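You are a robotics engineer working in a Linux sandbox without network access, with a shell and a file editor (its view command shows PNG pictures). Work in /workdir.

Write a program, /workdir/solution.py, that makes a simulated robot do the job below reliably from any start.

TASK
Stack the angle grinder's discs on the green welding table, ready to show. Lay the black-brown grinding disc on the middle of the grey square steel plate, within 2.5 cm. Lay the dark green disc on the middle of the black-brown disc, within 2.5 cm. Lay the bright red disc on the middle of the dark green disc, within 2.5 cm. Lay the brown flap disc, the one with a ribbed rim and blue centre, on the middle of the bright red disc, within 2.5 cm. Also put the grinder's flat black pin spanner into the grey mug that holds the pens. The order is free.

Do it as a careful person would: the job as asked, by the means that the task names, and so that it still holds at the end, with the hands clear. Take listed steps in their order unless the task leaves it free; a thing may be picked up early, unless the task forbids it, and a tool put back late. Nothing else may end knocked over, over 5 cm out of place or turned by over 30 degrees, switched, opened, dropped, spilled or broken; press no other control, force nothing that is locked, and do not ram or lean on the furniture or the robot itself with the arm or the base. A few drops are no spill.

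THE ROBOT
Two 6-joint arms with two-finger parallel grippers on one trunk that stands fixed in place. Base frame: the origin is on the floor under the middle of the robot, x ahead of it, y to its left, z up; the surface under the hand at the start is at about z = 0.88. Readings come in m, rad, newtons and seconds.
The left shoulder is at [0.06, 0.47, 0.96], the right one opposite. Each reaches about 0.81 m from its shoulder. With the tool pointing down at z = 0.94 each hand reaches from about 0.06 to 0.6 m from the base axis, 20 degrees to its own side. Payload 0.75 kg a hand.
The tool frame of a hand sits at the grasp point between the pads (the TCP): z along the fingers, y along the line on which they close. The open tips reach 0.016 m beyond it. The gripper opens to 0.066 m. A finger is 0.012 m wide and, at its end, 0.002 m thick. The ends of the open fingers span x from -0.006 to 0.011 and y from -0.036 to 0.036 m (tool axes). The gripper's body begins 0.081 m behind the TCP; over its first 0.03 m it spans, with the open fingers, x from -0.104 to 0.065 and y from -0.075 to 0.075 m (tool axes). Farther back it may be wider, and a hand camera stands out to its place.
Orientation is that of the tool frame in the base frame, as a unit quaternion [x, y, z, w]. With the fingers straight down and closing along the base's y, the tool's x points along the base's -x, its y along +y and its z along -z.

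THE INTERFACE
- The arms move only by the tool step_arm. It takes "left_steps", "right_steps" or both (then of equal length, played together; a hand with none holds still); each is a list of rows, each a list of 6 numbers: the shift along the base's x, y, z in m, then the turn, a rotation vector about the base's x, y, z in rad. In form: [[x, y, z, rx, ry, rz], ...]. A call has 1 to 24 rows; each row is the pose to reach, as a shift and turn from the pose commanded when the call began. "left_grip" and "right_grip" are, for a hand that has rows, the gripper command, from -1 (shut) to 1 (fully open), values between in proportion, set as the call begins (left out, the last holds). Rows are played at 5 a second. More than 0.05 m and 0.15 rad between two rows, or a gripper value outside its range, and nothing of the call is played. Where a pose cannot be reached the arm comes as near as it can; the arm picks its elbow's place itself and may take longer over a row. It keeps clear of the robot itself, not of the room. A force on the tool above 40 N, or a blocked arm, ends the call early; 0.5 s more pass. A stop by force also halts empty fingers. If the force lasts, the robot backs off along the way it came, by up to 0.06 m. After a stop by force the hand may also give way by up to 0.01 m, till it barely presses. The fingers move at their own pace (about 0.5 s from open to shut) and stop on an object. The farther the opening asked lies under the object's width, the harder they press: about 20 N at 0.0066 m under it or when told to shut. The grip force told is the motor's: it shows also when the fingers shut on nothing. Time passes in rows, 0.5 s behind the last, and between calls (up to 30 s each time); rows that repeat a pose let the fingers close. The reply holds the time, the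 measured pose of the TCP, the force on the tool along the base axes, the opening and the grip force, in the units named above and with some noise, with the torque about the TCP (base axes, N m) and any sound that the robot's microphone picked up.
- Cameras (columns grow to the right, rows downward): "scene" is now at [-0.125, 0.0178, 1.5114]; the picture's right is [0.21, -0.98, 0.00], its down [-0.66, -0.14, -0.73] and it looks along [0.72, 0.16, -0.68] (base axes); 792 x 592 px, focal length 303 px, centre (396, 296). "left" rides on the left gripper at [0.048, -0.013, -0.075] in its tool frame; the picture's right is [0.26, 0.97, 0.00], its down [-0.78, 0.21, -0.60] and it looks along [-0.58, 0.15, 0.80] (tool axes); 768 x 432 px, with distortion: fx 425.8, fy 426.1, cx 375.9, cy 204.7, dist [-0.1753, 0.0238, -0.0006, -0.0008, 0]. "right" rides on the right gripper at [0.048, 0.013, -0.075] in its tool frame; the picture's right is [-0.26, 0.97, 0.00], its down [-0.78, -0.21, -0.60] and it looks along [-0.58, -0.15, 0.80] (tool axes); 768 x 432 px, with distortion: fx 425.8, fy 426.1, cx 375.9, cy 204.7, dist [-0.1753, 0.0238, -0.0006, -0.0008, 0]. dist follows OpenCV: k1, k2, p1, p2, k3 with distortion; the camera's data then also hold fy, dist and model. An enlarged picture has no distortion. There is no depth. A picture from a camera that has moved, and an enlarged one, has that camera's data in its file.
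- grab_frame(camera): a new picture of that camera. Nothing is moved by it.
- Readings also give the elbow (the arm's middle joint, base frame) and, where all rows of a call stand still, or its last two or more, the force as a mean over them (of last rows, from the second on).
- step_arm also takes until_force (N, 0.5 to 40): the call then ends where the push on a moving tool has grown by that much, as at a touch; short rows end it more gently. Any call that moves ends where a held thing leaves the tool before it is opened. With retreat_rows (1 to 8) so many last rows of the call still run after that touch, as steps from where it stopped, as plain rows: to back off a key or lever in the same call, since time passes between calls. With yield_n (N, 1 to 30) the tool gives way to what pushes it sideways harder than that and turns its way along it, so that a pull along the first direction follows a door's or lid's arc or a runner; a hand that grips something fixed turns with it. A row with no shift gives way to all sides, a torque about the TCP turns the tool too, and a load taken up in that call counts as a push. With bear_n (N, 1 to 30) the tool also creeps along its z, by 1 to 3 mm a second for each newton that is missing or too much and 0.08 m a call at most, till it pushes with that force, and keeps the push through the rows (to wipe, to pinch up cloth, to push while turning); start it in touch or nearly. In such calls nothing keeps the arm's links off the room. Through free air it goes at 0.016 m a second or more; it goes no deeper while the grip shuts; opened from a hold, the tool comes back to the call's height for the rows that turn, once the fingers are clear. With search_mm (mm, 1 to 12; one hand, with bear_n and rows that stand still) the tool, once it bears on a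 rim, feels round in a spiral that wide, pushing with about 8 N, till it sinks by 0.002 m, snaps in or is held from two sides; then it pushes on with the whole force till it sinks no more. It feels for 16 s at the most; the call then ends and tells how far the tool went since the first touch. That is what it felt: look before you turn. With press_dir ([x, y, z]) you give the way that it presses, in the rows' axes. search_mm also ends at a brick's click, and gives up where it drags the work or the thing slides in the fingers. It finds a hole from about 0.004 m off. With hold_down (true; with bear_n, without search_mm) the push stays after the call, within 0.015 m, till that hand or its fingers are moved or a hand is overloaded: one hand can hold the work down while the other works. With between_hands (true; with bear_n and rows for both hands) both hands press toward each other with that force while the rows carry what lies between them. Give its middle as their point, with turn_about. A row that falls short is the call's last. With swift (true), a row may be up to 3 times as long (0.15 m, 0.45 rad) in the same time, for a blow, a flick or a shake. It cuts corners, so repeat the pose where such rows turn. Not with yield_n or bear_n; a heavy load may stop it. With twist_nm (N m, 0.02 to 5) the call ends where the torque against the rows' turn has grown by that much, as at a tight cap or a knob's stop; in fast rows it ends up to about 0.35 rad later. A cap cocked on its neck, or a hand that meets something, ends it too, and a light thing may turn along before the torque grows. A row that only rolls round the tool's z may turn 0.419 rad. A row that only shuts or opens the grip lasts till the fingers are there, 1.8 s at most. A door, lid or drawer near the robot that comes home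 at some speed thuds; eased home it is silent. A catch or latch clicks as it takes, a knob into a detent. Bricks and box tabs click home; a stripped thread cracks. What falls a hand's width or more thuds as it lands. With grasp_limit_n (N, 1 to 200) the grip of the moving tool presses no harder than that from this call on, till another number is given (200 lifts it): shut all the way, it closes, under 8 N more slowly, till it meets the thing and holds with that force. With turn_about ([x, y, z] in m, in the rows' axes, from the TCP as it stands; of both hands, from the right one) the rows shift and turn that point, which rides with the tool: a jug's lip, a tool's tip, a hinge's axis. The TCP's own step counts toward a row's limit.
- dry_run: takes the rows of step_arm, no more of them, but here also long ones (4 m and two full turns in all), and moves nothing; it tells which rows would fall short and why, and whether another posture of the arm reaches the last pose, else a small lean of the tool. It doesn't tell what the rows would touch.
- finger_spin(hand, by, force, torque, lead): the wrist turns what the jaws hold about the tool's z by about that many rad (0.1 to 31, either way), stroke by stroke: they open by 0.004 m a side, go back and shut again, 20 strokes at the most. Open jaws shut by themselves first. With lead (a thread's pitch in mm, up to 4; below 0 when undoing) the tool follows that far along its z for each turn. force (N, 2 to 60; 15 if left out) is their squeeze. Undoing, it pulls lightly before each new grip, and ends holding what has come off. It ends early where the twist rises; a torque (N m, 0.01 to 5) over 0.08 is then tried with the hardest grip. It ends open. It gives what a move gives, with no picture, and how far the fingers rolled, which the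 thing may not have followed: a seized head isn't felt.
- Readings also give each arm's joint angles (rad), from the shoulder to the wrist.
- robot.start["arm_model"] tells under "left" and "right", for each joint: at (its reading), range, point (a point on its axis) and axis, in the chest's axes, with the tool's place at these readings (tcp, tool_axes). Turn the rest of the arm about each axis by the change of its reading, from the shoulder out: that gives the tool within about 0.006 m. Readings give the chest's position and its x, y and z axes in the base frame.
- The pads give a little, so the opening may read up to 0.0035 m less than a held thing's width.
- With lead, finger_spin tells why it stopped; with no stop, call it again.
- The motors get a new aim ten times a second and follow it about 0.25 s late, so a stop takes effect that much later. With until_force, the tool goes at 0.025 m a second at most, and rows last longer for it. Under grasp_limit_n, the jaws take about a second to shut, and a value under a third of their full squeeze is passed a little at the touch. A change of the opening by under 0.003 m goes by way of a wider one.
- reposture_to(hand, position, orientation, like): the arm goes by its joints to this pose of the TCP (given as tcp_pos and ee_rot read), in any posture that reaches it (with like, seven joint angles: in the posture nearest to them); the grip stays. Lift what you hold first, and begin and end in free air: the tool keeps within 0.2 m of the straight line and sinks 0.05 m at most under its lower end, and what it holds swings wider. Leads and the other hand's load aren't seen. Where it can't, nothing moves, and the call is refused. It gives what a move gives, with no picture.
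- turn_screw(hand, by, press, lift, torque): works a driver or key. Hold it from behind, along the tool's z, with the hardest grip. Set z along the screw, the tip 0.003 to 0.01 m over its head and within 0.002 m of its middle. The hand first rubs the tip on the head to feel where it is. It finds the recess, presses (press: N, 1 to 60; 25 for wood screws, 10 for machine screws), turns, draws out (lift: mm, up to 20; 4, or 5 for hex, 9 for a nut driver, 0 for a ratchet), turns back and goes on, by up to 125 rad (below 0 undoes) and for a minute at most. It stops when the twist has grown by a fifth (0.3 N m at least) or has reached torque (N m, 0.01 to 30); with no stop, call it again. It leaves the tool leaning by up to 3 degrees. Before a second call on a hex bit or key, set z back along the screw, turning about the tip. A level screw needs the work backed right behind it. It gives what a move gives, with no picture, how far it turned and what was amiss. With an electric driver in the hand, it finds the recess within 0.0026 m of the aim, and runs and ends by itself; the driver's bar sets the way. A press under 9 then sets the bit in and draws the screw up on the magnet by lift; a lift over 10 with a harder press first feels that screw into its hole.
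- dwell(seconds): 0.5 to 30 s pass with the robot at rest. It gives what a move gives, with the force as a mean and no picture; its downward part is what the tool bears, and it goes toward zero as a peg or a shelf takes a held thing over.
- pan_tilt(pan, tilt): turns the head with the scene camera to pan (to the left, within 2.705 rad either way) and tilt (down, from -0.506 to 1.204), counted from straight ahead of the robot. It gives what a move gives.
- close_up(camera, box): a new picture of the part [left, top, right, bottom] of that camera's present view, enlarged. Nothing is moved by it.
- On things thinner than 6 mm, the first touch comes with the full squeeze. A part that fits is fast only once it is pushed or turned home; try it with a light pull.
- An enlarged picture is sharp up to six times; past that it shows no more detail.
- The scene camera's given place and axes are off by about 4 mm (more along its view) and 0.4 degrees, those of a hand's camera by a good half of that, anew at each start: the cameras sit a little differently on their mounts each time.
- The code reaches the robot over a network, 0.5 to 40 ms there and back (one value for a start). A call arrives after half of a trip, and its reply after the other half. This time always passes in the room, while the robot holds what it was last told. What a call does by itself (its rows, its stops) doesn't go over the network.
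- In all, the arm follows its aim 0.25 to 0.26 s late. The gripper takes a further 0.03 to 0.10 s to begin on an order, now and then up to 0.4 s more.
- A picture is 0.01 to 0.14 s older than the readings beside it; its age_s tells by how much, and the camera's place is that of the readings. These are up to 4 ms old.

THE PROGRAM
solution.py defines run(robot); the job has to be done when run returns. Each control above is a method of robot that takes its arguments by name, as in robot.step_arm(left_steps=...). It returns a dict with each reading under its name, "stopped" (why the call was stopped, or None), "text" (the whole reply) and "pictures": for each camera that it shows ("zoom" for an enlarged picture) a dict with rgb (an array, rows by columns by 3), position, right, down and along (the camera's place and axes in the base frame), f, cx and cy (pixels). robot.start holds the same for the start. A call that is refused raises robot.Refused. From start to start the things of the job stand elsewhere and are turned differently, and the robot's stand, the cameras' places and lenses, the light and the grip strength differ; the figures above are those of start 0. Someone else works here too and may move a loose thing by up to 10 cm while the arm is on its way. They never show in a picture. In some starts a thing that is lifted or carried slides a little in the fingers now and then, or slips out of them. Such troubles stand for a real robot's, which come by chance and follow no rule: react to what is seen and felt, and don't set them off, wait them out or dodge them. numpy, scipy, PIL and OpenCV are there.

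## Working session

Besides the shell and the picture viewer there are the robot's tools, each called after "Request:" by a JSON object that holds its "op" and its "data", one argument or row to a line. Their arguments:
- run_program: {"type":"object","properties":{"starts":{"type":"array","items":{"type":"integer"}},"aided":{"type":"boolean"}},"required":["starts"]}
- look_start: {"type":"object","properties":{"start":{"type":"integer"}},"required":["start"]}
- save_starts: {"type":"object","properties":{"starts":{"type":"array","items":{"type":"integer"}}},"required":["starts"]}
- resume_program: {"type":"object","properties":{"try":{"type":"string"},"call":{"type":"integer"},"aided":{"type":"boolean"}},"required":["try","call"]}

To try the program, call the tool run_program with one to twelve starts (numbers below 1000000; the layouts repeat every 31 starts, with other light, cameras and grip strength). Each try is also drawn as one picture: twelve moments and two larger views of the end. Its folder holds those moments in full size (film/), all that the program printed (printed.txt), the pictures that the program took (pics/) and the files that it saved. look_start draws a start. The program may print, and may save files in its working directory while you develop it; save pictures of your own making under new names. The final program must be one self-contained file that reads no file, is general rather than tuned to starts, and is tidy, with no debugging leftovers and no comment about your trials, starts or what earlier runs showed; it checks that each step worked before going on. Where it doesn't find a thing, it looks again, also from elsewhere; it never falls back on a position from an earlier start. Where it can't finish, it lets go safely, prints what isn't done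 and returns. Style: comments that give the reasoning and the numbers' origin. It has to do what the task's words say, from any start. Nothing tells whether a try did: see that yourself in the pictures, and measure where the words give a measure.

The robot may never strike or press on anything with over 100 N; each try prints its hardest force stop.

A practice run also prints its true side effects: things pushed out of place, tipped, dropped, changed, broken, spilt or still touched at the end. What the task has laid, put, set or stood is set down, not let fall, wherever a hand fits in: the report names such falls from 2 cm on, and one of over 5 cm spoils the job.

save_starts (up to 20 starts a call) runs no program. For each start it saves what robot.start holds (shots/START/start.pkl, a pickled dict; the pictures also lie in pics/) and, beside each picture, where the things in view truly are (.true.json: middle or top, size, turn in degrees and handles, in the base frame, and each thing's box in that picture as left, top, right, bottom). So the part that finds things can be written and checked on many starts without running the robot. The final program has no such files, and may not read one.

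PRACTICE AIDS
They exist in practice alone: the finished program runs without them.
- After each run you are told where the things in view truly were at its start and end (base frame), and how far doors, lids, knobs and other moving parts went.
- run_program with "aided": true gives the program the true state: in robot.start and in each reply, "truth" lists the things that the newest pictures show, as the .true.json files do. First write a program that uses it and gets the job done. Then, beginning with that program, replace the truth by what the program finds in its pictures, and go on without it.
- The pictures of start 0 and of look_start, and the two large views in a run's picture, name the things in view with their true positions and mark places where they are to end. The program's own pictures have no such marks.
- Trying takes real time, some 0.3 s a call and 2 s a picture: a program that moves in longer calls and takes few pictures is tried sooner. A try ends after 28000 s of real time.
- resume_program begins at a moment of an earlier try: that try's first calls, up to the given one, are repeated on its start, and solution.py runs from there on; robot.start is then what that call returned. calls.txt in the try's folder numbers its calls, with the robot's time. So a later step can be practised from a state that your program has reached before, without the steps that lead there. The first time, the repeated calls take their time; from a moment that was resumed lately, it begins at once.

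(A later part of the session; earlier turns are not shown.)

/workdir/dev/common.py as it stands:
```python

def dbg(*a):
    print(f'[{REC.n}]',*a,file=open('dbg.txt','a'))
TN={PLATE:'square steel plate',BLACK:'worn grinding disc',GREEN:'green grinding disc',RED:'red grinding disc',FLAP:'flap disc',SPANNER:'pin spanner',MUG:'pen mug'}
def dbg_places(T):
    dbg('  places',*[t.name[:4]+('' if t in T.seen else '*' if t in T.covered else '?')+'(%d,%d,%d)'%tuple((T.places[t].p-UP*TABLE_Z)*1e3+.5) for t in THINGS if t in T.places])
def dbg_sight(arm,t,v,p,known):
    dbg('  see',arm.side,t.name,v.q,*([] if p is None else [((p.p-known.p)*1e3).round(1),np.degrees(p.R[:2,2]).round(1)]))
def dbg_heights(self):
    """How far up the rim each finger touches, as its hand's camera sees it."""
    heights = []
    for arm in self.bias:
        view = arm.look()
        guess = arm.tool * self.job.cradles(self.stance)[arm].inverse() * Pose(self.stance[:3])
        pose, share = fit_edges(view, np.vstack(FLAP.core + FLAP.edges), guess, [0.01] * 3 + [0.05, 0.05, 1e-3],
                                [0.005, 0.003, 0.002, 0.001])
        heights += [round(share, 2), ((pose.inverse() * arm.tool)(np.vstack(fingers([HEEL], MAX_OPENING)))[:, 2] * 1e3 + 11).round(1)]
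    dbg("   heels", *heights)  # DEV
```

```bash
cd /workdir && for d in runs/044_*; do echo == $d; sed -n '/FAKE/,$p' $d/dbg.txt | grep -E 'TROUBLE|carry|places|push' | sed -E 's/ pin .*//' | cut -c1-125 | head -7; done
```

```text
== runs/044_start104
[208] TROUBLE fake drop
[217]   places stee*(429,-108,6) blac*(432,-107,11) dark*(433,-105,16) red (434,-104,22) flap(403,-4,24)
[217]  push right cost 0.8 0.066 [0.3979 0.0174 0.9036] [ 0.4169 -0.0601  0.9232  1.8111  0.5342  0.1309 -0.    ]
[234]   places stee*(429,-108,6) blac*(432,-107,11) dark*(433,-105,16) red (434,-104,22) flap(401,5,11)
[234]  push right cost 2.9 0.066 [ 0.32  -0.02   0.891] [ 0.4473  0.0186  0.8982  0.2943  0.1596 -0.5263  0.    ]
[250]   places stee*(429,-108,6) blac*(432,-107,11) dark*(433,-105,16) red (434,-105,22) flap(317,-21,11)
[309]   places stee*(429,-108,6) blac*(432,-107,11) dark*(433,-105,16) red *(434,-105,22) flap(435,-105,33)
== runs/044_start134
[185] TROUBLE fake drop
[194]   places stee*(481,42,6) blac*(479,44,11) dark*(477,44,16) red (474,46,22) flap(370,75,23)
[194]  push left cost 2.5 0.0 [0.34  0.02  0.891] [ 0.4033  0.1291  0.8971 -0.9058 -0.118  -0.0926  0.    ]
[210]   places stee*(481,42,6) blac*(479,44,11) dark*(477,44,16) red (474,46,22) flap(339,28,11)
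[276]   places stee*(481,42,6) blac*(479,44,11) dark*(477,44,16) red *(474,46,22) flap(477,46,33)
[279]   places stee*(481,42,6) blac*(479,44,11) dark*(477,44,16) red *(474,46,22) flap(477,46,33)
== runs/044_start93
[151] TROUBLE fake drop
[160]   places stee*(445,1,6) blac*(448,2,11) dark*(450,1,16) red (447,5,22) flap(364,67,23)
[160]  push left cost 0.0 0.066 [0.3438 0.0825 0.9034] [ 0.4023  0.037   0.9232 -0.6609 -0.3376 -0.4342  0.    ]
[175]   places stee*(445,1,6) blac*(448,2,11) dark*(450,1,16) red (447,5,22) flap(355,75,14)
[175]  push left cost 1.5 0.0 [0.32  0.06  0.891] [ 0.4191  0.1013  0.898  -0.9302 -0.2806 -0.2092  0.    ]
[191]   places stee*(445,1,6) blac*(448,2,11) dark*(450,1,16) red (447,5,22) flap(331,59,11)
[242]   places stee*(445,1,6) blac*(448,2,11) dark*(450,1,16) red *(447,5,22) flap(448,5,33)
== runs/044_start96
[141] TROUBLE fake drop
[150]   places stee*(447,-55,6) blac*(448,-55,11) dark*(448,-56,16) red (449,-53,22) flap(402,33,24)
[150]  push left cost 0.5 0.066 [0.3873 0.0587 0.9036] [ 0.4272 -0.0077  0.9232 -1.0293 -0.4713 -0.2835  0.    ]
[167]   places stee*(447,-55,6) blac*(448,-55,11) dark*(448,-56,16) red (447,-52,22) flap(398,51,11)
[167]  push left cost 3.2 0.0 [0.32  0.04  0.891] [ 0.4652  0.0635  0.8982 -0.8913 -0.4278 -0.3456  0.    ]
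[183]   places stee*(447,-55,6) blac*(448,-55,11) dark*(448,-56,16) red (447,-52,22) flap(323,29,11)
[231]   places stee*(447,-55,6) blac*(448,-55,11) dark*(448,-56,16) red *(447,-52,22) flap(448,-50,33)
```

```bash
cd /workdir; cat build.sh; wc -l src/*.py dev/*.py; cat src/10_base.py
```

```text
#!/bin/sh
cd /workdir; cat src/*.py dev/common.py $1 dev/log.py > solution.py; python3 -m py_compile solution.py
   156 src/10_base.py
   309 src/20_vision.py
   314 src/30_arm.py
   167 src/40_table.py
   778 src/50_job.py
    19 dev/common.py
    33 dev/exp_cal.py
    59 dev/exp_disc.py
     4 dev/exp_fetch.py
    22 dev/exp_flap.py
    30 dev/exp_flap2.py
    20 dev/exp_flap3.py
    29 dev/exp_flap4.py
    20 dev/exp_flap5.py
    11 dev/exp_lean.py
    22 dev/exp_pinch.py
    17 dev/exp_search.py
    44 dev/exp_span.py
    16 dev/exp_speed.py
    43 dev/exp_stress.py
    36 dev/exp_two.py
    40 dev/log.py
    14 dev/resume.py
  2203 total
from collections import Counter, namedtuple
from dataclasses import dataclass
from itertools import product

import cv2
import numpy as np
from scipy.optimize import least_squares
from scipy.spatial.transform import Rotation

TABLE_Z = 0.88
UP = np.array([0.0, 0.0, 1.0])
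FINGERS_DOWN = np.diag([-1.0, 1.0, -1.0])


# ---------------------------------------------------------------- geometry

def unit(v):
    v = np.asarray(v, float)
    return v / np.linalg.norm(v, axis=-1, keepdims=True)


def turn(vector):
    return Rotation.from_rotvec(vector).as_matrix()


def turn_vector(matrix):
    return Rotation.from_matrix(matrix).as_rotvec()


def swing(a, b):
    """Rotation vector of the shortest turn from direction a to direction b."""
    axis = np.cross(a, b)
    size = np.linalg.norm(axis)
    return axis / max(size, 1e-12) * np.arctan2(size, np.dot(a, b))


def wrap(angle):
    return (angle + np.pi) % (2 * np.pi) - np.pi


def heading(angle):
    """Level unit vector(s) at this angle from the x axis."""
    angle = np.asarray(angle, float)
    return np.stack([np.cos(angle), np.sin(angle), 0 * angle], axis=-1)


def bearing(v):
    return np.arctan2(v[1], v[0])


def apart(a, b):
    """Distance seen from above."""
    return float(np.hypot(a[0] - b[0], a[1] - b[1]))


def cheapest(options):
    """Of tuples that begin with a cost, the one with the least."""
    return min(options, key=lambda option: option[0])


class Pose:
    """A place p and axes R (as columns). Calling it maps points out of its frame."""

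    def __init__(self, p, R=None):
        self.p = np.array(p, float)
        self.R = np.eye(3) if R is None else np.array(R, float)

    def __call__(self, points):
        return np.asarray(points, float) @ self.R.T + self.p

    def __mul__(self, other):
        return Pose(self(other.p), self.R @ other.R)

    def inverse(self):
        return Pose(-self.p @ self.R, self.R.T)

    def shifted(self, by):
        return Pose(self.p + by, self.R)


def tilt_of(pose):
    """The rotation vector by which a pose is off level."""
    return swing(UP, pose.R[:, 2])


def level(pose):
    return Pose(pose.p, turn(-tilt_of(pose)) @ pose.R)


def is_level(pose):
    return np.linalg.norm(tilt_of(pose)) < 0.05     # the cameras find flat things up to 0.03 rad off


def tool_axes(yaw, lean=(0, 0, 0)):
    """Fingers down, turned by yaw about the vertical, then leaned by a rotation vector."""
    return turn(lean) @ turn(UP * yaw) @ FINGERS_DOWN


def split(pose):
    """A tool pose as place, yaw and lean."""
    lean = swing(-UP, pose.R[:, 2])
    return np.r_[pose.p, bearing(-(turn(-lean) @ pose.R)[:, 0]), lean]


def blend(a, b, share):
    """The tool pose part of the way from a to b."""
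    return Pose(a.p + share * (b.p - a.p), turn(share * turn_vector(b.R @ a.R.T)) @ a.R)


def leaning(point, place, yaw, lean):
    """The tool pose that has one of its points at a place, the fingers leaning toward yaw."""
    R = tool_axes(yaw, heading(yaw - np.pi / 2) * lean)
    return Pose(place - R @ point, R)


class View:
    """A picture with its camera."""

    def __init__(self, picture):
        self.rgb = np.asarray(picture["rgb"], np.float32)
        axes = np.column_stack([picture["right"], picture["down"], picture["along"]])
        self.pose = Pose(picture["position"], Rotation.from_matrix(axes).as_matrix())
        self.focal = np.array([picture["f"], picture.get("fy", picture["f"])], float)
        self.centre = np.array([picture["cx"], picture["cy"]], float)
        self.dist = np.array(picture.get("dist", np.zeros(5)), float)
        self.free = np.ones(self.rgb.shape[:2], np.float32)  # 0 where the robot hides the room

    def project(self, points):
        c = self.pose.inverse()(points)
        depth = np.maximum(c[..., 2], 1e-3)
        x, y = c[..., 0] / depth, c[..., 1] / depth
        k1, k2, p1, p2, k3 = self.dist
        r2 = x * x + y * y
        gain = 1 + r2 * (k1 + r2 * (k2 + r2 * k3))
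        bent = np.stack([x * gain + 2 * p1 * x * y + p2 * (r2 + 2 * x * x),
                         y * gain + 2 * p2 * x * y + p1 * (r2 + 2 * y * y)], axis=-1)
        return np.clip(bent * self.focal + self.centre, -1e4, 1e4)

    def sample(self, image, points):
        """An image's values at a two-dimensional array of points in space; 0 outside it."""
        return cv2.remap(image, self.project(points).astype(np.float32), None, cv2.INTER_LINEAR)

    def shows(self, points):
        return self.sample(self.free, points) > 0.99

    def hide(self, corners):
        """Marks the part of the picture behind a convex body as not showing the room."""
        outline = np.vstack([np.linspace(a, b, 12) for a in corners for b in corners])
        hull = cv2.convexHull(self.project(outline).astype(np.int32))
        cv2.fillConvexPoly(self.free, hull, 0)
        cv2.polylines(self.free, [hull], True, 0, 7)

    def at_height(self, pose, z):
        """A pose slid along the line of sight to a height."""
        ray = pose.p - self.pose.p
        return pose.shifted(ray * (z - pose.p[2]) / ray[2])
```

```bash
cd /workdir; cat src/20_vision.py
```

```text
# ---------------------------------------------------------------- seeing

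TABLE_COLOUR = np.array([0.845, 1.0, 0.82], np.float32)   # the paint, with its green set to 1
PALE, TABLE, LIGHT, BLUE, BROWN, GREY = range(6)


def warmth(rgb):
    return np.log((rgb[:, 0] + 1) / (rgb[:, 2] + 1))


def develop(picture, paints):
    """A view with exposure and colour cast taken out by the table's paint, and its edge features.

    Sheen tints the paint in some views, so the cast is the median over the camera's list of paints.
    """
    view = View(picture)
    rgb = cv2.GaussianBlur(view.rgb, (0, 0), 0.8)
    few = rgb[::4, ::4].reshape(-1, 3)
    r, g, b = few.T
    # A cast trades red against blue, so the paint stays green; its warmth tells it from other green things.
    green = few[g > 1.1 * np.sqrt(r * b) + 4]
    if len(green) > 100:
        green = green[abs(warmth(green) - np.median(warmth(np.array(paints or green)))) < 0.15]
    if len(green) > 100:
        paints.append(np.median(green, axis=0))
    known = np.array(paints or [110 * TABLE_COLOUR])
    gains = TABLE_COLOUR / (np.median(known / known[:, 1:2], axis=0) * known[-1, 1])
    view.colour = rgb * gains
    burnt = view.colour.min(axis=-1) > 240 * gains.min()    # white that the camera clipped has no cast to take out
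    view.colour[burnt] = view.colour[burnt][:, 1:2]
    r, g, b = np.moveaxis(view.colour, -1, 0)
    view.features = [view.colour.min(axis=-1), 5 * np.maximum(g - np.maximum(r, b), 0), g.copy(),
                     np.maximum(b - r, 0), 2 * np.maximum(r - g, -0.2),
                     np.clip(3 * np.log((2 * b + 0.1) / (r + g + 0.1)), -0.5, 0.25)]
    return view


def circle(radius, z, feature, rise, count, depth=0.0):
    """Edge points, one a row: place, outward direction, feature, its sign outward, depth of the side."""
    out = heading(np.linspace(0, 2 * np.pi, count, endpoint=False))
    return np.c_[out * radius + UP * z, out, np.tile([feature, rise, depth], (count, 1))]


def polygon(corners, z, feature, rise, depth):
    """Edge points every 3 mm round anticlockwise corners."""
    corners = np.c_[corners, np.full(len(corners), z)]
    rows = []
    for a, b in zip(corners, np.roll(corners, -1, axis=0)):
        for p in np.linspace(a, b, int(np.linalg.norm(b - a) / 0.003 + 1.5))[1:-1]:
            rows.append(np.r_[p, np.cross(unit(b - a), UP), feature, rise, depth])
    return np.array(rows)


def fit_edges(view, edges, guess, slack, reaches):
    """Moves a thing's pose until its edges lie on those in the picture."""
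    slack = np.asarray(slack, float)
    x = np.zeros(6)

    def pose_at(x):
        return Pose(guess.p + x[:3] * slack[:3], turn(x[3:] * slack[3:]) @ guess.R)

    for reach in reaches:
        pose = pose_at(x)
        local, out = edges[:, :3].copy(), edges[:, 3:6]
        # Where a side faces the camera, the outline is that side's lower edge.
        local[:, 2] -= edges[:, 8] * (np.sum((pose.inverse()(view.pose.p) - local) * out, axis=1) > 0)
        at = view.project(pose(local))
        tangent = unit(view.project(pose(local + 1e-4 * np.cross(UP, out))) - at + 1e-12)
        normal = tangent[:, ::-1] * [1, -1]
        normal *= np.sign(np.sum((view.project(pose(local + 1e-4 * out)) - at) * normal, axis=1))[:, None]
        span = max(reach * view.focal[0] / np.linalg.norm(pose.p - view.pose.p), 2.5)
        steps = np.arange(-span - 1.5, span + 1.6, 0.25)
        lines = (at[:, None] + steps[:, None] * normal[:, None]).astype(np.float32)
        values = np.zeros(lines.shape[:2])
        for feature in set(edges[:, 6]):
            own = edges[:, 6] == feature
            values[own] = cv2.remap(view.features[int(feature)], lines[own], None, cv2.INTER_CUBIC)
        rise = (values[:, 12:] - values[:, :-12]) * edges[:, 7:8]
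        best = rise.argmax(axis=1)
        shown = cv2.remap(view.free, lines, None, cv2.INTER_NEAREST).min(axis=1) > 0
        found = shown & (rise.max(axis=1) > 0.08) & (best > 0) & (best < rise.shape[1] - 1)
        if found.sum() < 12:
            return guess, 0.0
        target = lines[np.arange(len(lines)), best + 6][found]
        soft = max(span / 6, 0.7)

        def misses(x):
            return np.sum((view.project(pose_at(x)(local[found])) - target) * normal[found], axis=1)

        def costs(x):
            m = misses(x)
            return np.r_[np.sign(m) * np.sqrt(np.log1p((m / soft) ** 2)), x]

        x = least_squares(costs, x, method="lm", xtol=1e-4, ftol=1e-4).x
    fitting = np.sum(abs(misses(x)) < 1.5)
    view.dbg = (at, target, misses(x), edges[found])  # DEV
    return pose_at(x), fitting / max(shown.sum(), 0.4 * len(edges))


# Colours as ranges of log(red / green), log(blue / green) and brightness (the table's is 1).
COLOURS = {
    "table": ((-0.24, -0.09), (-0.30, -0.11), (0.5, 1.6)),
    "steel": ((-0.10, 0.15), (-0.10, 0.15), (1.05, 9.0)),
    "black-brown": ((-0.02, 0.14), (-0.05, 0.06), (0.45, 0.95)),
    "dark green": ((-0.90, -0.20), (-0.09, 0.08), (0.40, 1.2)),
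    "red": ((0.42, 2.00), (-0.70, -0.09), (0.40, 1.6)),
    "brown": ((0.20, 0.55), (-0.15, 0.02), (0.35, 1.4)),
    "pale blue": ((-1.50, -0.03), (0.06, 0.80), (0.85, 9.0)),
    "plate": ((-0.22, 0.00), (0.05, 0.28), (0.60, 2.2)),
    "black": ((-0.10, 0.12), (-0.10, 0.16), (0.05, 0.56)),
    "grey": ((-0.10, 0.05), (-0.03, 0.13), (0.20, 3.0)),
    "yellow cap": ((-0.10, 0.35), (-4.00, -0.55), (0.50, 9.0)),
    "blue cap": ((-3.00, -0.35), (0.25, 1.50), (0.30, 9.0)),
    "green cap": ((-3.00, -0.45), (-1.00, -0.15), (0.30, 9.0)),
}
PEN_CAPS = ("yellow cap", "blue cap", "green cap")


def likeness(colour, name):
    """From 0 to 1 for each pixel: how well it lies within the ranges of a colour, or of one of several."""
    if isinstance(name, tuple):
        return np.max([likeness(colour, each) for each in name], axis=0)
    r, g, b = np.moveaxis(colour + 0.03, -1, 0)
    like = 1.0
    for value, (low, high), blur in zip((np.log(r / g), np.log(b / g), g - 0.03), COLOURS[name], (0.05, 0.05, 0.1)):
        like = like * np.clip(np.minimum(value - low, high - value) / blur + 0.5, 0, 1)
    return like.astype(np.float32)


def annulus(inner, outer):
    return lambda x, y: (np.hypot(x, y) >= inner) & (np.hypot(x, y) <= outer)


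def square(half):
    return lambda x, y: np.maximum(abs(x), abs(y)) <= half


def tee(grown):
    return lambda x, y: (((abs(x) <= 0.059 + grown) & (abs(y) <= 0.011 + grown))
                         | ((abs(x + 0.051) <= 0.008 + grown) & (abs(y) <= 0.02 + grown)))


def between(inner, outer):
    return lambda x, y: outer(x, y) & ~inner(x, y)


# A region of a thing, so far under its top, of which this share has a colour (negative: lacks it).
Patch = namedtuple("Patch", "region colour share depth", defaults=(1.0, 0.0))


@dataclass(eq=False)
class Thing:
    """What a thing looks like. Its frame sits in the middle of its top."""
    name: str
    radius: float
    height: float       # of its top over the table
    patches: list       # the first one has the main colour
    core: list          # edges that can be told from afar, fitted first
    edges: list         # further edges
    posts: list         # upright cylinders round it: x, y, z of the top, radius
    period: float = 0   # the turn after which it looks the same; 0 for a round thing


def grinding_disc(colour, radius, height):
    return Thing(colour + " disc", radius, height,
                 [Patch(annulus(0.021, 0.9 * radius), colour), Patch(annulus(0.0125, 0.0172), "steel")],
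                 [circle(BORE, 0, PALE, 1, 40), circle(0.0187, 0, PALE, -1, 60)],
                 [circle(radius, 0, TABLE, 1, 100, height)], [[0, 0, 0, radius]])


# Sizes as measured on the things. Grinding discs have a 22 mm bore in a 37 mm steel ring.
BORE = 0.011
BLACK = grinding_disc("black-brown", 0.0575, 0.005)
GREEN = grinding_disc("dark green", 0.055, 0.005)
RED = grinding_disc("red", 0.0575, 0.006)
# The flap disc's label looks white in a bright picture. It lies in a well, so on the near side the
# flaps make its outline.
FLAP = Thing("flap disc", 0.0575, 0.011,
             [Patch(annulus(0.035, 0.054), "brown"), Patch(annulus(0.014, 0.027), ("pale blue", "steel"), 1, 0.005)],
             [circle(0.0312, -0.0078, PALE, -1, 80, -0.0056), circle(0.0571, -0.001, BROWN, -1, 120, 0.0017)],
             [circle(0.016, -0.0037, BLUE, -1, 50, 0.001)], [[0, 0, 0, 0.0575]])
# The plate is 100 mm square; its blue-grey face ends at a pale bevel.
CORNERS = np.array([[1, 1], [-1, 1], [-1, -1], [1, -1]])
PLATE = Thing("steel plate", 0.071, 0.006,
              [Patch(square(0.047), "plate"), Patch(between(square(0.055), square(0.063)), "plate", -1)],
              [polygon(0.0492 * CORNERS, 0, BLUE, -1, 0)], [],
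              [[0, 0, 0, 0.05]] + [[x, y, 0, 0.022] for x, y in 0.032 * CORNERS], np.pi / 2)
# The spanner's x runs from its head (16 by 40 mm) along its shaft (102 by 22 mm) to its foot.
# Its edges are rounded, so its outline lies 0.3 mm inside these sizes.
HALF_TEE = np.array([[0.0587, 0.0107], [-0.0433, 0.0107], [-0.0433, 0.0197], [-0.0587, 0.0197]])
SPANNER = Thing("pin spanner", 0.062, 0.003,
                [Patch(tee(-0.002), "black"), Patch(between(tee(0.004), tee(0.011)), "black", -1)],
                [polygon(np.vstack([HALF_TEE, HALF_TEE[::-1] * [1, -1]]), -0.0005, LIGHT, 1, 0.0023)], [],
                [[x, 0, 0, 0.013] for x in np.linspace(-0.03, 0.048, 6)]
                + [[-0.05, y, 0, 0.011] for y in (-0.011, 0.011)], 2 * np.pi)
FOOT, HEAD = np.array([0.059, 0.0, -0.0015]), 0.04     # the middle of the foot, the width of the head
# The mug is 92 mm tall, stands on a 5 mm sheet and is grey for its upper 57 mm. Its posts
# take in the pens and, on whichever side it is, the handle.
MUG_INSIDE, MUG_DEPTH, PENS_ABOVE = 0.0365, 0.087, 0.043
MUG = Thing("pen mug", 0.04, 0.097,
            [Patch(annulus(0.028, 0.039), "grey"), Patch(annulus(0.028, 0.039), "grey", 1, 0.045),
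             Patch(annulus(0.043, 0.05), "grey", -0.8), Patch(annulus(0, 0.034), PEN_CAPS, 0.08, -0.015)],
            [circle(0.04, 0, GREY, -1, 80, 0.057)], [circle(MUG_INSIDE, 0, LIGHT, 1, 80)],
            [[0, 0, PENS_ABOVE + 0.01, 0.05], [0, 0, -0.01, 0.078]])
STACK = [PLATE, BLACK, GREEN, RED, FLAP]
CELL = 0.002


def grid(half_x, half_y):
    x, y = (np.arange(-round(h / CELL), round(h / CELL) + 1) * CELL for h in (half_x, half_y))
    return np.stack(np.meshgrid(x, y, [0.0], indexing="ij"), axis=-1)[:, :, 0]


def sums(image, region, thing, yaw):
    """For each cell, the sum of an image over a region laid there at this yaw; and its count of cells."""
    local = grid(thing.radius + 0.02, thing.radius + 0.02) @ turn(UP * yaw)
    kernel = region(local[..., 0], local[..., 1]).astype(np.float32)
    return cv2.filter2D(image, -1, kernel, borderType=cv2.BORDER_CONSTANT), kernel.sum()


def best_pose(thing, points, scores_at):
    """The highest score over a grid of places and a thing's yaws, and the pose that has it."""
    best = (-np.inf, None)
    for yaw in np.arange(0, max(thing.period, 0.01), np.radians(6)):
        scores = scores_at(yaw)
        if scores.max() > best[0]:
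            best = (scores.max(), Pose(points[np.unravel_index(scores.argmax(), scores.shape)], turn(UP * yaw)))
    return best


def match_colours(view, thing, middle, half):
    """A score up to 1 for a thing's colour patches within a level rectangle, and the best pose."""
    points = grid(half[0] + thing.radius, half[1] + thing.radius) + middle
    images = []
    for patch in thing.patches:
        shown = view.shows(points - UP * patch.depth).astype(np.float32)
        like = likeness(view.sample(view.colour, points - UP * patch.depth), patch.colour)
        images.append(np.dstack([shown * (like if patch.share > 0 else 1 - like), shown]))

    def scores_at(yaw):
        scores = 1.0
        for patch, image in zip(thing.patches, images):
            total, cells = sums(image, patch.region, thing, yaw)
            like, shown = np.moveaxis(total / cells, -1, 0)
            # What the picture does not show counts a little less than half.
            scores = scores * np.minimum(like / abs(patch.share) + 0.4 * (1 - shown), 1) * (shown > 0.3)
        return scores

    return best_pose(thing, points, scores_at)


def locate(view, thing, expected, half=(0.04, 0.04), rise=0.01, tilt=0.05, least=0.3):
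    """A thing's pose near the expected one (None if it is not there) and a mark up to 1 for how well it fits.

    Its height and tilt may be off by about rise and tilt; its colours must score least or more.
    """
    score, pose = match_colours(view, thing, expected.p, half)
    view.q = (round(score, 2),)  # DEV
    if score < least:
        return None, 0.0
    slack = [0.02, 0.02, rise, tilt, tilt, 0.2 if thing.period else 1e-3]

    def refine(guess):
        guess = fit_edges(view, np.vstack(thing.core), guess, slack[:3] + [1e-3, 1e-3, slack[5]], [0.007, 0.004])[0]
        return fit_edges(view, np.vstack(thing.core + thing.edges), guess, slack, [0.004, 0.002, 0.001])

    guesses = [Pose(pose.p, turn(tilt_of(expected)) @ pose.R)] + [expected] * (apart(pose.p, expected.p) < 0.04)
    if least == 0:          # the fit only finds edges from 7 mm off
        guesses += [expected.shifted(0.011 * way) for way in (0, *heading(np.arange(6) * np.pi / 3))]
    if thing is SPANNER:    # sheen greys parts of it, which shifts the colours' match along its shaft
        guesses += [pose.shifted(by * pose.R[:, 0]) for by in (-0.012, 0.012, -0.024, 0.024)]
    elif tilt > 0.1:        # the fit only finds a tilt from about 0.1 rad off
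        guesses += [Pose(pose.p, turn(size * axis)) for size in (tilt, 2 * tilt) for axis in heading(np.arange(7) * 0.9)]
    pose, share = max(map(refine, guesses), key=lambda fit: fit[1])
    view.q = (round(score, 2), round(share, 2))  # DEV
    return (pose, score * share) if share > 0.35 else (None, 0.0)


def locate_under(view, thing, z, covers):
    """Where a covered thing lies, by what sticks out from under the discs on it; None if little does."""
    points = grid(0.14, 0.14) + np.r_[covers[0][1].p[:2], z]
    votes = (likeness(view.sample(view.colour, points), thing.patches[0].colour) - 0.5) * view.shows(points)
    rays = points - view.pose.p
    for cover, place in covers:
        for level in (place.p[2], place.p[2] - cover.height):
            crossing = points + rays * (level - z) / rays[..., 2:]
            votes *= np.linalg.norm((crossing - place.p)[..., :2], axis=-1) > cover.radius + 0.002
    # The black-brown disc has its colour out to the rim and down its side.
    region = {PLATE: square(0.049), BLACK: annulus(0.021, BLACK.radius + 0.003)}.get(thing, thing.patches[0].region)
    score, pose = best_pose(thing, points, lambda yaw: sums(votes, region, thing, yaw)[0])
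    view.q = (round(score, 1),)  # DEV
    return pose if 2 * score * CELL ** 2 > 6e-4 else None       # 6 square centimetres


def pen_caps(view, mug):
    """The points that the pens' caps take up over a mug seen from above."""
    points = grid(0.044, 0.044) + mug.p + UP * PENS_ABOVE / 2
    caps = (likeness(view.sample(view.colour, points), PEN_CAPS) > 0.5).astype(np.uint8)
    caps = caps & (cv2.blur(caps * 9, (3, 3)) > 4)
    return (points[caps > 0] - mug.p) * [1, 1, 0]


def rim_hidden(view, mug):
    """What length of a mug's bright rim is hidden by something black, seen from above."""
    points = mug(0.038 * heading(np.radians([np.arange(360)])))
    light = view.sample(view.colour, points).max(axis=-1)[view.shows(points)]
    # In shade the rim has over half of its usual brightness, the spanner under a third.
    return np.radians(np.sum(light < 0.43 * np.median(light))) * 0.038
```

```bash
cd /workdir; cat src/30_arm.py src/40_table.py
```

```text
# ---------------------------------------------------------------- the arms

# The hand in the tool frame, as fitted to its outline in the pictures. Finger points are those of
# the +y finger, with y counted from its tip. The outline runs down the front edge, across the tip
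# and up the back edge.
TOE = np.array([0.0087, 0.0, 0.016])    # the corner of the tips that is lowest when the hand leans
HEEL = np.array([-0.0016, 0.0, 0.016])  # the other corner, which then points ahead
FINGER_OUTLINE = np.array([[0.0125, 0.015, -0.009], TOE, HEEL, [-0.0161, 0.004, -0.024]])
FINGER_BODY = np.array([TOE, HEEL, [0.017, 0.033, -0.039], [-0.031, 0.008, -0.064], [-0.01, 0.05, -0.07],
                        [0.025, 0.04, -0.06], [0.025, 0.005, -0.04]])
# Balls (x, y, z, radius) round a finger, and round the bracket, camera, rail and wrist.
FINGER_BALLS = np.array([[0.0035, 0.002, 0.011, 0.006], [0.0, 0.007, -0.008, 0.013], [-0.004, 0.016, -0.035, 0.023]])
HAND_BALLS = np.array([[-0.085, 0, -0.09, 0.038], [0.052, 0, -0.085, 0.02], [-0.015, 0.075, -0.1, 0.035],
                       [-0.015, -0.075, -0.1, 0.035], [-0.01, 0, -0.1, 0.04], [0, 0, -0.15, 0.04],
                       [0, 0, -0.2, 0.045]])
WRIST = np.array([0.0, 0.0, -0.2])
MAX_OPENING = 0.066
# Measured: a moving joint stops FRICTION short of its command (rad); at the shoulder this grows
# with the arm's weight (per N m), and the weight also pulls shoulder and elbow down by SAG.
FRICTION = np.array([0.0025, 0.006, 0.0065, 0.002, 0.004, 0.003])
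FRICTION_PER_NM = np.array([0, 0.0013, 0, 0, 0, 0])
SAG_PER_NM = np.array([0, 0.0024, 0.0014, 0, 0, 0])
JOINTS = [0, 1, 3, 4, 5, 6]             # the third of the seven joints told never moves


class Trouble(Exception):
    """A step did not work out; the caller may look again and retry."""


def fingers(points, opening):
    """Points or balls of one finger, for each of the two at this opening."""
    one = np.array(points)
    one[:, 1] += opening / 2
    other = one.copy()
    other[:, 1] *= -1
    return one, other


def clearance(pose, opening, posts, load=()):
    """The least gap between a hand (and the balls round its load) and upright posts."""
    balls = np.vstack([HAND_BALLS, *fingers(FINGER_BALLS, opening), *load])
    offset = pose(balls[:, :3])[:, None] - posts[:, :3]
    beside = np.maximum(np.hypot(offset[..., 0], offset[..., 1]) - posts[:, 3], 0)
    return np.min(np.hypot(beside, np.maximum(offset[..., 2], 0)) - balls[:, 3:], initial=1.0)


def play(commands, opening=None):
    """Plays equally long lists of commanded poses, one list for each arm that moves."""
    robot = next(iter(commands)).robot
    # A row may be 0.05 m and 0.15 rad long, so longer ones are split.
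    legs = {arm: list(zip([arm.command] + poses, poses)) for arm, poses in commands.items()}
    parts = np.max([[max(np.linalg.norm(b.p - a.p) / 0.049, np.linalg.norm(turn_vector(b.R @ a.R.T)) / 0.145)
                     for a, b in pairs] for pairs in legs.values()], axis=0).astype(int) + 1
    commands = {arm: [blend(a, b, (i + 1) / count) for (a, b), count in zip(pairs, parts) for i in range(count)]
                for arm, pairs in legs.items()}
    for first in range(0, max(map(len, commands.values())), 24):
        order = {}
        for arm, poses in commands.items():
            order[arm.side + "_steps"] = [np.r_[c.p - arm.command.p, turn_vector(c.R @ arm.command.R.T)].tolist()
                                          for c in poses[first:first + 24]]
            if opening is not None:
                order[arm.side + "_grip"] = float(np.clip(2 * opening / MAX_OPENING - 1, -1, 1))
        reply = robot.step_arm(**order)
        short = max(arm.arrive(reply, poses[first:first + 24][-1]) for arm, poses in commands.items())
        if reply["stopped"] or short > 0.015:
            raise Trouble("a move ended early: " + (reply["stopped"] or "a pose was out of reach"))


def move_together(goals, rows):
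    """Moves several hands in step, on from their last aims, so that a press between them lasts."""
    play({arm: arm.commands(arm.plan(goal, q=arm.aim, rows=rows), arm.aim) for arm, goal in goals.items()})


class Arm:
    def __init__(self, robot, side):
        self.robot, self.side = robot, side
        start = robot.start
        model = start["arm_model"][side]
        chest = Pose(start["chest position"])
        self.zero = np.array(model["at"])[JOINTS]
        self.limits = np.array(model["range"])[JOINTS]
        self.points = chest(np.array(model["point"])[JOINTS])
        self.axes = unit(np.array(model["axis"])[JOINTS])
        self.home = Pose(chest(model["tcp"]), Rotation.from_matrix(np.array(model["tool_axes"]).T).as_matrix())
        self.shoulder = self.points[1]
        # Here the hand hides none of the table from the scene camera.
        self.parked = Pose([0.28, 0.53 * np.sign(self.shoulder[1]), 1.12], FINGERS_DOWN)
        self.mount_shifts, self.paints = [], []
        self.mount = self.told_mount = self.home.inverse() * develop(start["pictures"][side], self.paints).pose
        self.errors = np.zeros(12)      # see true_tool and true_camera
        self.sightings = []
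        self.trim = np.zeros(6)         # shift and turn added to commands, learnt from where moves end
        self.push = np.zeros(6)         # the way each joint is being pushed through its friction
        self.command = Pose(self.command_for(self.zero).p, FINGERS_DOWN)
        self.q = self.aim = self.zero
        self.note(start)

    def chain(self, q):
        """The tool's pose at these joint angles, and each joint's axis and a point on it."""
        link, axes, points = Pose(np.zeros(3)), [], []
        for axis, point, angle in zip(self.axes, self.points, q - self.zero):
            axes.append(link.R @ axis)
            points.append(link(point))
            R = cv2.Rodrigues(axis * angle)[0]
            link = link * Pose(point - R @ point, R)
        return link * self.home, np.array(axes), np.array(points)

    def solve(self, goal, q, damping=1e-3, rounds=15):
        """Joint angles near q for a tool pose, and how far they miss it (m, 1 rad = 0.2 m)."""
        weight = np.array([1, 1, 1, 0.2, 0.2, 0.2])
        for _ in range(rounds):
            tool, axes, points = self.chain(q)
            miss = np.r_[goal.p - tool.p, turn_vector(goal.R @ tool.R.T)] * weight
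            if np.linalg.norm(miss) < 2e-5:
                break
            J = np.vstack([np.cross(axes, tool.p - points).T, axes.T]) * weight[:, None]
            step = np.linalg.solve(J.T @ J + damping ** 2 * np.eye(6), J.T @ miss)
            q = q + step * min(1, 0.5 / abs(step).max())
        return q, np.linalg.norm(miss)

    def note(self, reply):
        told = Pose(reply[self.side + "_tcp_pos"], Rotation.from_quat(reply[self.side + "_ee_rot"]).as_matrix())
        self.q = self.solve(told, np.array(reply[self.side + "_joint angles"])[JOINTS], 0.05, 2)[0]
        self.opening = reply[self.side + "_width"]
        self.force = np.array(reply[self.side + "_contact_force"])

    def arrive(self, reply, wanted):
        """Keeps track of the commanded pose, from which the next rows count; gives how far it fell short."""
        self.note(reply)
        self.command = wanted
        if reply["stopped"]:                        # the robot now takes the measured pose for it
            self.command, self.aim, self.push = self.chain(self.q)[0], self.q, np.zeros(6)
        elif "out of reach" in reply["text"]:       # the call ends at the last pose that the arm could take
            self.command, self.aim = self.command_for(self.q), self.q
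        return max(np.linalg.norm(self.command(point) - wanted(point)) for point in (TOE, WRIST))

    def true_tool(self, q, errors):
        """The readings are off by a fixed angle in each joint and a shift of the whole arm."""
        return self.chain(q + errors[:6])[0].shifted(errors[6:9])

    def true_camera(self, q, errors):
        return self.true_tool(q, errors) * Pose(self.mount.p, turn(errors[9:]) @ self.mount.R)

    @property
    def tool(self):
        return self.true_tool(self.q, self.errors)

    def calibrate(self, seen, known, turned):
        """Refits the errors to one more thing: as the hand sees it, and where it is."""
        self.sightings.append((self.q, seen, known, turned))
        # The errors' usual sizes, after the robot's description: degrees in the wrist, less elsewhere.
        spread = np.array([0.02, 0.015, 0.02, 0.05, 0.04, 0.05] + [0.008] * 3 + [0.005] * 3)

        def costs(x):
            misses = []
            for q, seen, known, turned in self.sightings:
                pose = self.true_camera(q, x * spread) * seen
                misses += [[turned * turn_vector(pose.R @ known.R.T)[2] / 0.015],
                           (pose.p - known.p) / [0.002, 0.002, 0.001], (pose.R - known.R)[:2, 2] / 0.007]
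            m = np.concatenate(misses)
            # Outliers count little, but the last tilt counts in full: the hand is about to act on it.
            return np.r_[np.sign(m) * 2 * np.sqrt(np.log1p(m * m / 4)), misses[-1], x]

        self.errors = least_squares(costs, self.errors / spread, method="lm", ftol=1e-3).x * spread

    def reach(self, pose):
        return np.linalg.norm(pose(WRIST) - self.shoulder)

    def friction(self, pose):
        """The force on the tool that friction alone shows: measured, 125 N for each metre of reach beyond 0.34."""
        return 125 * (self.reach(pose) - 0.34)

    def strain(self, pose):
        """How awkward a pose is for the arm, stretched or folded; 0 if not at all."""
        reach = self.reach(pose)
        # From a reach of about 0.58 m on, friction can trip the 40 N stop.
        if reach > 0.572 or apart(pose(WRIST), self.shoulder) < 0.1:
            return np.inf
        return max((reach - 0.5) / 0.036, (0.27 - reach) / 0.035, 0) ** 2

    def cost(self, pose, opening, posts):
        """The strain of a pose, with more for a twisted wrist and for gaps under 12 mm to the posts."""
        twist = wrap(bearing(-pose.R[:, 0]) - bearing(pose(WRIST) - self.shoulder))
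        strain = self.strain(pose) if abs(twist) < 2.5 else np.inf
        gap = clearance(pose, opening, posts) if strain < np.inf else 0
        return strain + (twist / 1.5) ** 2 + (max(0.012 - gap, 0) / 0.005) ** 2 if gap > -0.003 else np.inf

    def plan(self, goal, pace=0.03, q=None, rows=None):
        """Joint waypoints of a straight move, from where the arm is or from q; pace is in m a row."""
        first = self.q if q is None else q
        begin = split(self.true_tool(first, self.errors))
        change = split(goal) - begin
        short = wrap(change[3])
        for yaw in (short, short - 2 * np.pi * np.sign(short)):     # the wrist may have to go the long way
            change[3] = yaw
            count = rows or int(max(np.linalg.norm(change[:3]) / pace, np.linalg.norm(change[3:]) / 0.115)) + 1
            path, q = [], first
            for s in np.linspace(begin, begin + change, count + 1)[1:]:
                q, miss = self.solve(Pose(s[:3] - self.errors[6:9], tool_axes(s[3], s[4:])), q + self.errors[:6])
                q = q - self.errors[:6]
                if miss > 0.002 or np.any(q < self.limits[:, 0]) or np.any(q > self.limits[:, 1]):
                    break
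                path.append(q)
            else:
                return path
        raise Trouble("the %s hand cannot reach there" % self.side)

    def command_for(self, q):
        """The pose to command so that the soft joints end at q."""
        tool, axes, points = self.chain(q)
        torque = np.zeros(6)
        for kg, place, n in ((0.8, points[2], 2), (0.55, points[4], 3), (0.9, tool([0, 0, -0.11]), 6)):
            torque[:n] -= 9.81 * kg * np.cross(axes[:n], place - points[:n])[:, 2]
        pose = self.chain(q - SAG_PER_NM * torque + self.push * (FRICTION + FRICTION_PER_NM * abs(torque)))[0]
        return Pose(pose.p + self.trim[:3], turn(self.trim[3:]) @ pose.R)

    def commands(self, path, before):
        """Poses to command along joint waypoints, each joint beyond its aim by its friction."""
        commands = []
        for q in path:
            moving = abs(q - before) > 0.0012
            self.push = np.where(moving, np.sign(q - before), self.push * 0.7)
            before = np.where(moving, q, before)
            commands.append(self.command_for(q))
        self.aim = path[-1]
        return commands + commands[-1:]

    def move(self, *goals, pace=0.03, within=None, opening=None, free=True):
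        """Goes through the goals in turn. A free move ends out of touch, so its miss trims the next."""
        for _ in range(3):
            path = [self.q]
            for goal in goals:
                path += self.plan(goal, pace, path[-1])
            play({self: self.commands(path[1:], self.q)}, opening)
            goals, miss = [goal], np.r_[goal.p - self.tool.p, turn_vector(goal.R @ self.tool.R.T)]
            if free:
                self.trim += 0.6 * np.clip(miss, -0.02, 0.02) * min(1, 0.006 / np.linalg.norm(miss[:3]))
            if within is None or np.linalg.norm(miss[:3]) < within:
                return

    def lower(self, goal, beyond):
        """Sinks to the goal, and up to so far beyond, till it bears; gives its height over the goal then.

        Friction alone shows as up to 9 N, and holds a stretched arm up to 7 mm behind its aim. So the
        hand bears when it is well past these, or has stood still for two steps.
        """
        height, aim, stalls = self.tool.p[2] - goal.p[2], 0.001, 0
        while height > -beyond:
            self.move(goal.shifted(UP * aim), pace=0.004, free=False)
            height, before = self.tool.p[2] - goal.p[2], height
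            dbg("   lower", round(aim * 1e3, 1), round(height * 1e3, 1), self.force)  # DEV
            stalls = stalls + 1 if before - height < 0.0005 else 0
            if stalls == 2 or height - aim > 0.01 or self.force[2] > 15:
                break
            aim -= 0.002
        self.move(goal.shifted(UP * (height - 0.0003)), free=False)     # ease off
        return height

    def grip(self, opening):
        play({self: [self.command] * 3}, opening)

    def withdraw(self, by=0.06):
        """Lifts the fingers out of a bore, then draws them back along their length."""
        raised = self.tool.shifted(UP * 0.014)
        self.move(raised, pace=0.005, free=False)
        self.move(raised.shifted(-by * raised.R[:, 2]), pace=0.02)

    def look(self):
        """The hand camera's view; the fingers hide part of it."""
        view = develop(self.robot.grab_frame(camera=self.side)["pictures"][self.side], self.paints)
        self.q = self.solve(view.pose * self.told_mount.inverse(), self.q, 0.05, 2)[0]
        if len(self.mount_shifts) < 5 and self.opening > 0.064:
            self.find_mount(view)
        view.pose = self.mount
        for corners in fingers(FINGER_BODY, self.opening):
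            view.hide(corners)
        view.pose = self.true_camera(self.q, self.errors)
        REC.mark("look", side=self.side, pose=(view.pose.p, view.pose.R), mount=(self.mount.p, self.mount.R), free=np.packbits(view.free > 0.5))  # DEV
        return view

    def find_mount(self, view):
        """Finds where the camera sits on the hand from the dark outline of the fingers."""
        image = np.log(cv2.GaussianBlur(view.rgb, (0, 0), 1).max(axis=2) + 10)
        points, along = [], []
        for sign, corners in zip((1, -1), fingers(FINGER_OUTLINE, self.opening)):
            for a, b in zip(corners, corners[1:]):
                points.append(np.linspace(a, b, 16)[2:-2])
                along.append(np.tile(unit(b - a) * sign, (12, 1)))
        points, along = np.vstack(points), np.vstack(along)

        def pixels(shift, p=points):
            view.pose = self.told_mount.shifted(shift)
            return view.project(p)

        shift = np.zeros(3)
        outward = unit(pixels(shift, points + 1e-4 * along) - pixels(shift))[:, ::-1] * [-1, 1]
        for reach in (36, 20, 10, 5):
            steps = np.arange(-reach, reach, 0.25)
            lines = pixels(shift)[:, None] + steps[:, None] * outward[:, None]
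            values = cv2.remap(image, lines.astype(np.float32), None, cv2.INTER_LINEAR)
            rise = values[:, 8:] - values[:, :-8]
            edge = lines[np.arange(len(lines)), rise.argmax(axis=1) + 4]
            seen = rise.max(axis=1) > 0.12
            if seen.sum() < 20:
                return
            fit = least_squares(lambda s: np.sum((pixels(s) - edge) * outward, axis=1)[seen], shift,
                                loss="cauchy", f_scale=reach / 8, x_scale=1e-3)
            shift = fit.x
        dbg("   mount", self.side, (shift * 1e3).round(1), np.sum(abs(fit.fun) < 1.5))  # DEV
        if np.sum(abs(fit.fun) < 1.5) > 0.6 * len(points):
            self.mount_shifts.append(shift)
            self.mount = self.told_mount.shifted(np.median(self.mount_shifts, axis=0))


# ---------------------------------------------------------------- what lies where

THINGS = STACK + [SPANNER, MUG]
# The part of the table that the hands reach: its middle, and half its depth and width.
WORK_MIDDLE, WORK_HALF = np.array([0.43, 0.0, TABLE_Z]), np.array([0.27, 0.62])


def top_of(pile):
    return TABLE_Z + sum(thing.height for thing in pile)


def on_table(thing, place):
    return place[2] < top_of([thing]) + 0.004


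class Table:
    """The things' places, kept up with the scene camera."""

    def __init__(self, robot):
        self.robot = robot
        self.places = {}        # of all things, as last seen
        self.seen = set()       # those that the last survey showed
        self.covered = set()    # those that lie under the next one of the stack
        self.handled = []       # those moved so far; of two that overlap, the later lies on top
        self.marks = Counter()  # the best mark that each thing has had
        self.front = None       # x of the table's front edge
        self.bare = None        # the cells of the work area that show bare table
        self.paints = []
        self.face(0.0, 0.85)

    def face(self, pan, tilt):
        self.robot.pan_tilt(pan=pan, tilt=tilt)
        self.scene = View(self.robot.grab_frame(camera="scene")["pictures"]["scene"])

    def close_up(self, middle, half, height):
        """An enlarged scene picture of a box that stands on a level rectangle."""
        pixels = self.scene.project(middle + np.array([[*(half * c), z] for c in CORNERS for z in (0, height)]))
        box = np.clip(np.r_[pixels.min(axis=0), pixels.max(axis=0)], 0, np.tile(self.scene.rgb.shape[1::-1], 2))
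        reply = self.robot.close_up(camera="scene", box=box.astype(int).tolist())
        return develop(reply["pictures"]["zoom"], self.paints)

    def zoom_on(self, thing, place, tilt):
        """A thing's pose from a close-up of the place where it should be, or None."""
        view = self.close_up(place.p - UP * thing.height, np.array([0.1, 0.1]), thing.height + 0.03)
        return locate(view, thing, place, tilt=tilt, least=0.2)[0]

    def plausible(self, thing, pose, mark):
        """Tells a thing from what looks like it, which matters most once the thing itself is hidden."""
        if mark < 0.12 or pose.p[0] < self.front + 0.005:
            return False
        if thing is SPANNER:
            # In the open it gets 0.83 or more, gaps in the grate get up to 0.6 and cables 0.33. Less
            # is enough only where it may have fallen, and lie tilted or partly hidden.
            near = any(apart(pose.p, self.places[t].p) < 0.25 for t in (SPANNER, MUG) if t in self.places)
            return mark > (0.5 if near else 0.72)
        # Far from where it was, a thing has to look as much like itself as before.
        return (mark > 0.7 * self.marks[thing] or [thing] == self.handled[-1:]
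                or apart(pose.p, self.places[thing].p) < 0.13)

    def survey(self, things):
        """Looks for these things in each half of the work area."""
        half = WORK_HALF * [1, 0.55]
        cells = grid(*WORK_HALF) + WORK_MIDDLE
        middles = [WORK_MIDDLE + [0, side * (WORK_HALF - half)[1], 0] for side in (-1, 1)]
        views = [self.close_up(middle + [0.02, 0, 0], half, 0.02) for middle in middles]
        self.bare = np.any([likeness(view.sample(view.colour, cells), "table") > 0.3 for view in views], axis=0)
        self.front = cells[np.argmax(self.bare.mean(axis=1) > 0.3), 0, 0]
        found, marks = {}, Counter()
        for (middle, view), thing in product(zip(middles, views), things):
            pose, mark = locate(view, thing, Pose(middle + UP * thing.height), half, 0.01, 0.01)
            if mark > marks[thing] and self.plausible(thing, pose, mark):
                found[thing], marks[thing] = level(pose), mark
        dbg("survey", round(self.front, 3), {t.name[:5]: round(m, 2) for t, m in marks.items()})  # DEV
        self.marks |= marks
        self.update(found)

    def update(self, found):
        """Takes in what was found, and works out where the things are that the stack hides."""
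        known = dict(self.places)
        self.seen, covered = set(found), set()
        for thing, pose in found.items():
            # One camera tells a thing's direction far better than its distance, so it is put at
            # the height of the table, or of the pile that it hides.
            pile = []
            for under in STACK[:STACK.index(thing)][::-1] if thing in STACK else []:
                if under in found or under not in known:
                    break
                pile.append(under)
            pose = self.scene.at_height(pose, top_of([thing] + pile))
            off = apart(pose.p, known[pile[0]].p) if pile else np.inf
            if pile and pile[0] not in self.covered and off > 0.09:
                pose, pile = self.scene.at_height(pose, top_of([thing])), []
            if thing in self.handled and thing in STACK and off > 0.04:
                pose = self.resting(thing, pose)
            self.places[thing] = pose
            if pile:
                self.look_under(thing, pile)
                covered.update(pile)
        self.covered = covered
        dbg_places(self)  # DEV

    def resting(self, disc, place):
        """The pose of a disc that may have come to lean on something, with its lower edge on the table."""
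        pose = self.zoom_on(disc, place, 0.14)
        dbg("   resting", disc.name, pose and (pose.p, np.degrees(tilt_of(pose))))  # DEV
        if pose is None or is_level(pose):
            return place
        return self.scene.at_height(pose, top_of([disc]) + disc.radius * np.hypot(*pose.R[:2, 2]))

    def look_under(self, top, pile):
        """Finds each layer by what sticks out. If nothing does, it can't be far from the layer on it."""
        covers = [(top, self.places[top])]
        view = self.close_up(np.r_[self.places[top].p[:2], TABLE_Z], np.array([0.15, 0.15]), 0.02)
        for i, thing in enumerate(pile):
            beneath = np.r_[covers[-1][1].p[:2], top_of(pile[i:])]
            pose = locate_under(view, thing, beneath[2], covers)
            dbg("   under", thing.name, view.q, pose and pose.p)  # DEV
            if pose is None:
                pose = self.places[thing]
                pose = pose if apart(pose.p, beneath) < 0.02 else Pose(beneath, pose.R)
            self.places[thing] = pose
            covers.append((thing, pose))

    def posts(self, things=THINGS, without=()):
        """Upright cylinders round the things: x, y, z of the top and radius, one a row."""
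        return np.reshape([[*self.places[thing](post[:3]), post[3]] for thing in things
                           if thing in self.places and thing not in without for post in thing.posts], (-1, 4))

    def beside(self, thing, place):
        """The posts that stand in the way of fingers at a thing's underside, leaving out what it lies on."""
        posts = self.posts(without=[thing])
        gaps = np.linalg.norm(posts[:, :2] - place[:2], axis=1) - posts[:, 3] - thing.posts[0][3]
        return posts[(posts[:, 2] > place[2] - thing.height + 0.002) & ((gaps > -0.01) | (posts[:, 2] > top_of(STACK)))]

    def highest(self, thing, way):
        """The top of the highest flat thing that this one passes over along these points."""
        posts = self.posts(without=(thing, MUG))
        gaps = np.linalg.norm(np.array(way)[:, None, :2] - posts[:, :2], axis=-1).min(axis=0) - posts[:, 3]
        return posts[gaps < thing.radius + 0.03, 2].max(initial=TABLE_Z)

    def room(self, thing):
        """A function that tells how far bare table extends round points, were this thing taken away."""
        cells = grid(*WORK_HALF) + WORK_MIDDLE
        bare = self.bare.copy()
        for *centre, radius in self.posts([thing]):
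            behind = self.scene.at_height(Pose(centre), TABLE_Z).p
            for middle in (centre, behind):
                bare |= np.linalg.norm((cells - middle)[..., :2], axis=-1) < radius + 0.01
        bare = cv2.morphologyEx(bare.astype(np.uint8), cv2.MORPH_CLOSE, np.ones((7, 7)))    # rust spots
        bare |= np.roll(bare, -12, axis=0) & (cells[..., 0] < self.front + 0.01)    # a disc may jut out by 2 cm
        for *centre, radius in self.posts(without=[thing]):
            bare[np.linalg.norm((cells - centre)[..., :2], axis=-1) < radius] = 0
        room = CELL * cv2.distanceTransform(np.pad(bare, 1), cv2.DIST_L2, 5)

        def at(points):
            index = np.clip(np.round((points - cells[0, 0])[..., :2] / CELL) + 1, 0, np.array(room.shape) - 1)
            return room[tuple(np.moveaxis(index.astype(int), -1, 0))]

        return at

    def free_spots(self, thing, near):
        """Places where a thing could lie clear of all else, the nearest first."""
        spots = grid(*WORK_HALF)[::10, ::10].reshape(-1, 3) + WORK_MIDDLE + UP * thing.height
        spots = spots[self.room(thing)(spots) > thing.radius + 0.006]
        return sorted(spots, key=lambda spot: apart(spot, near))
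```

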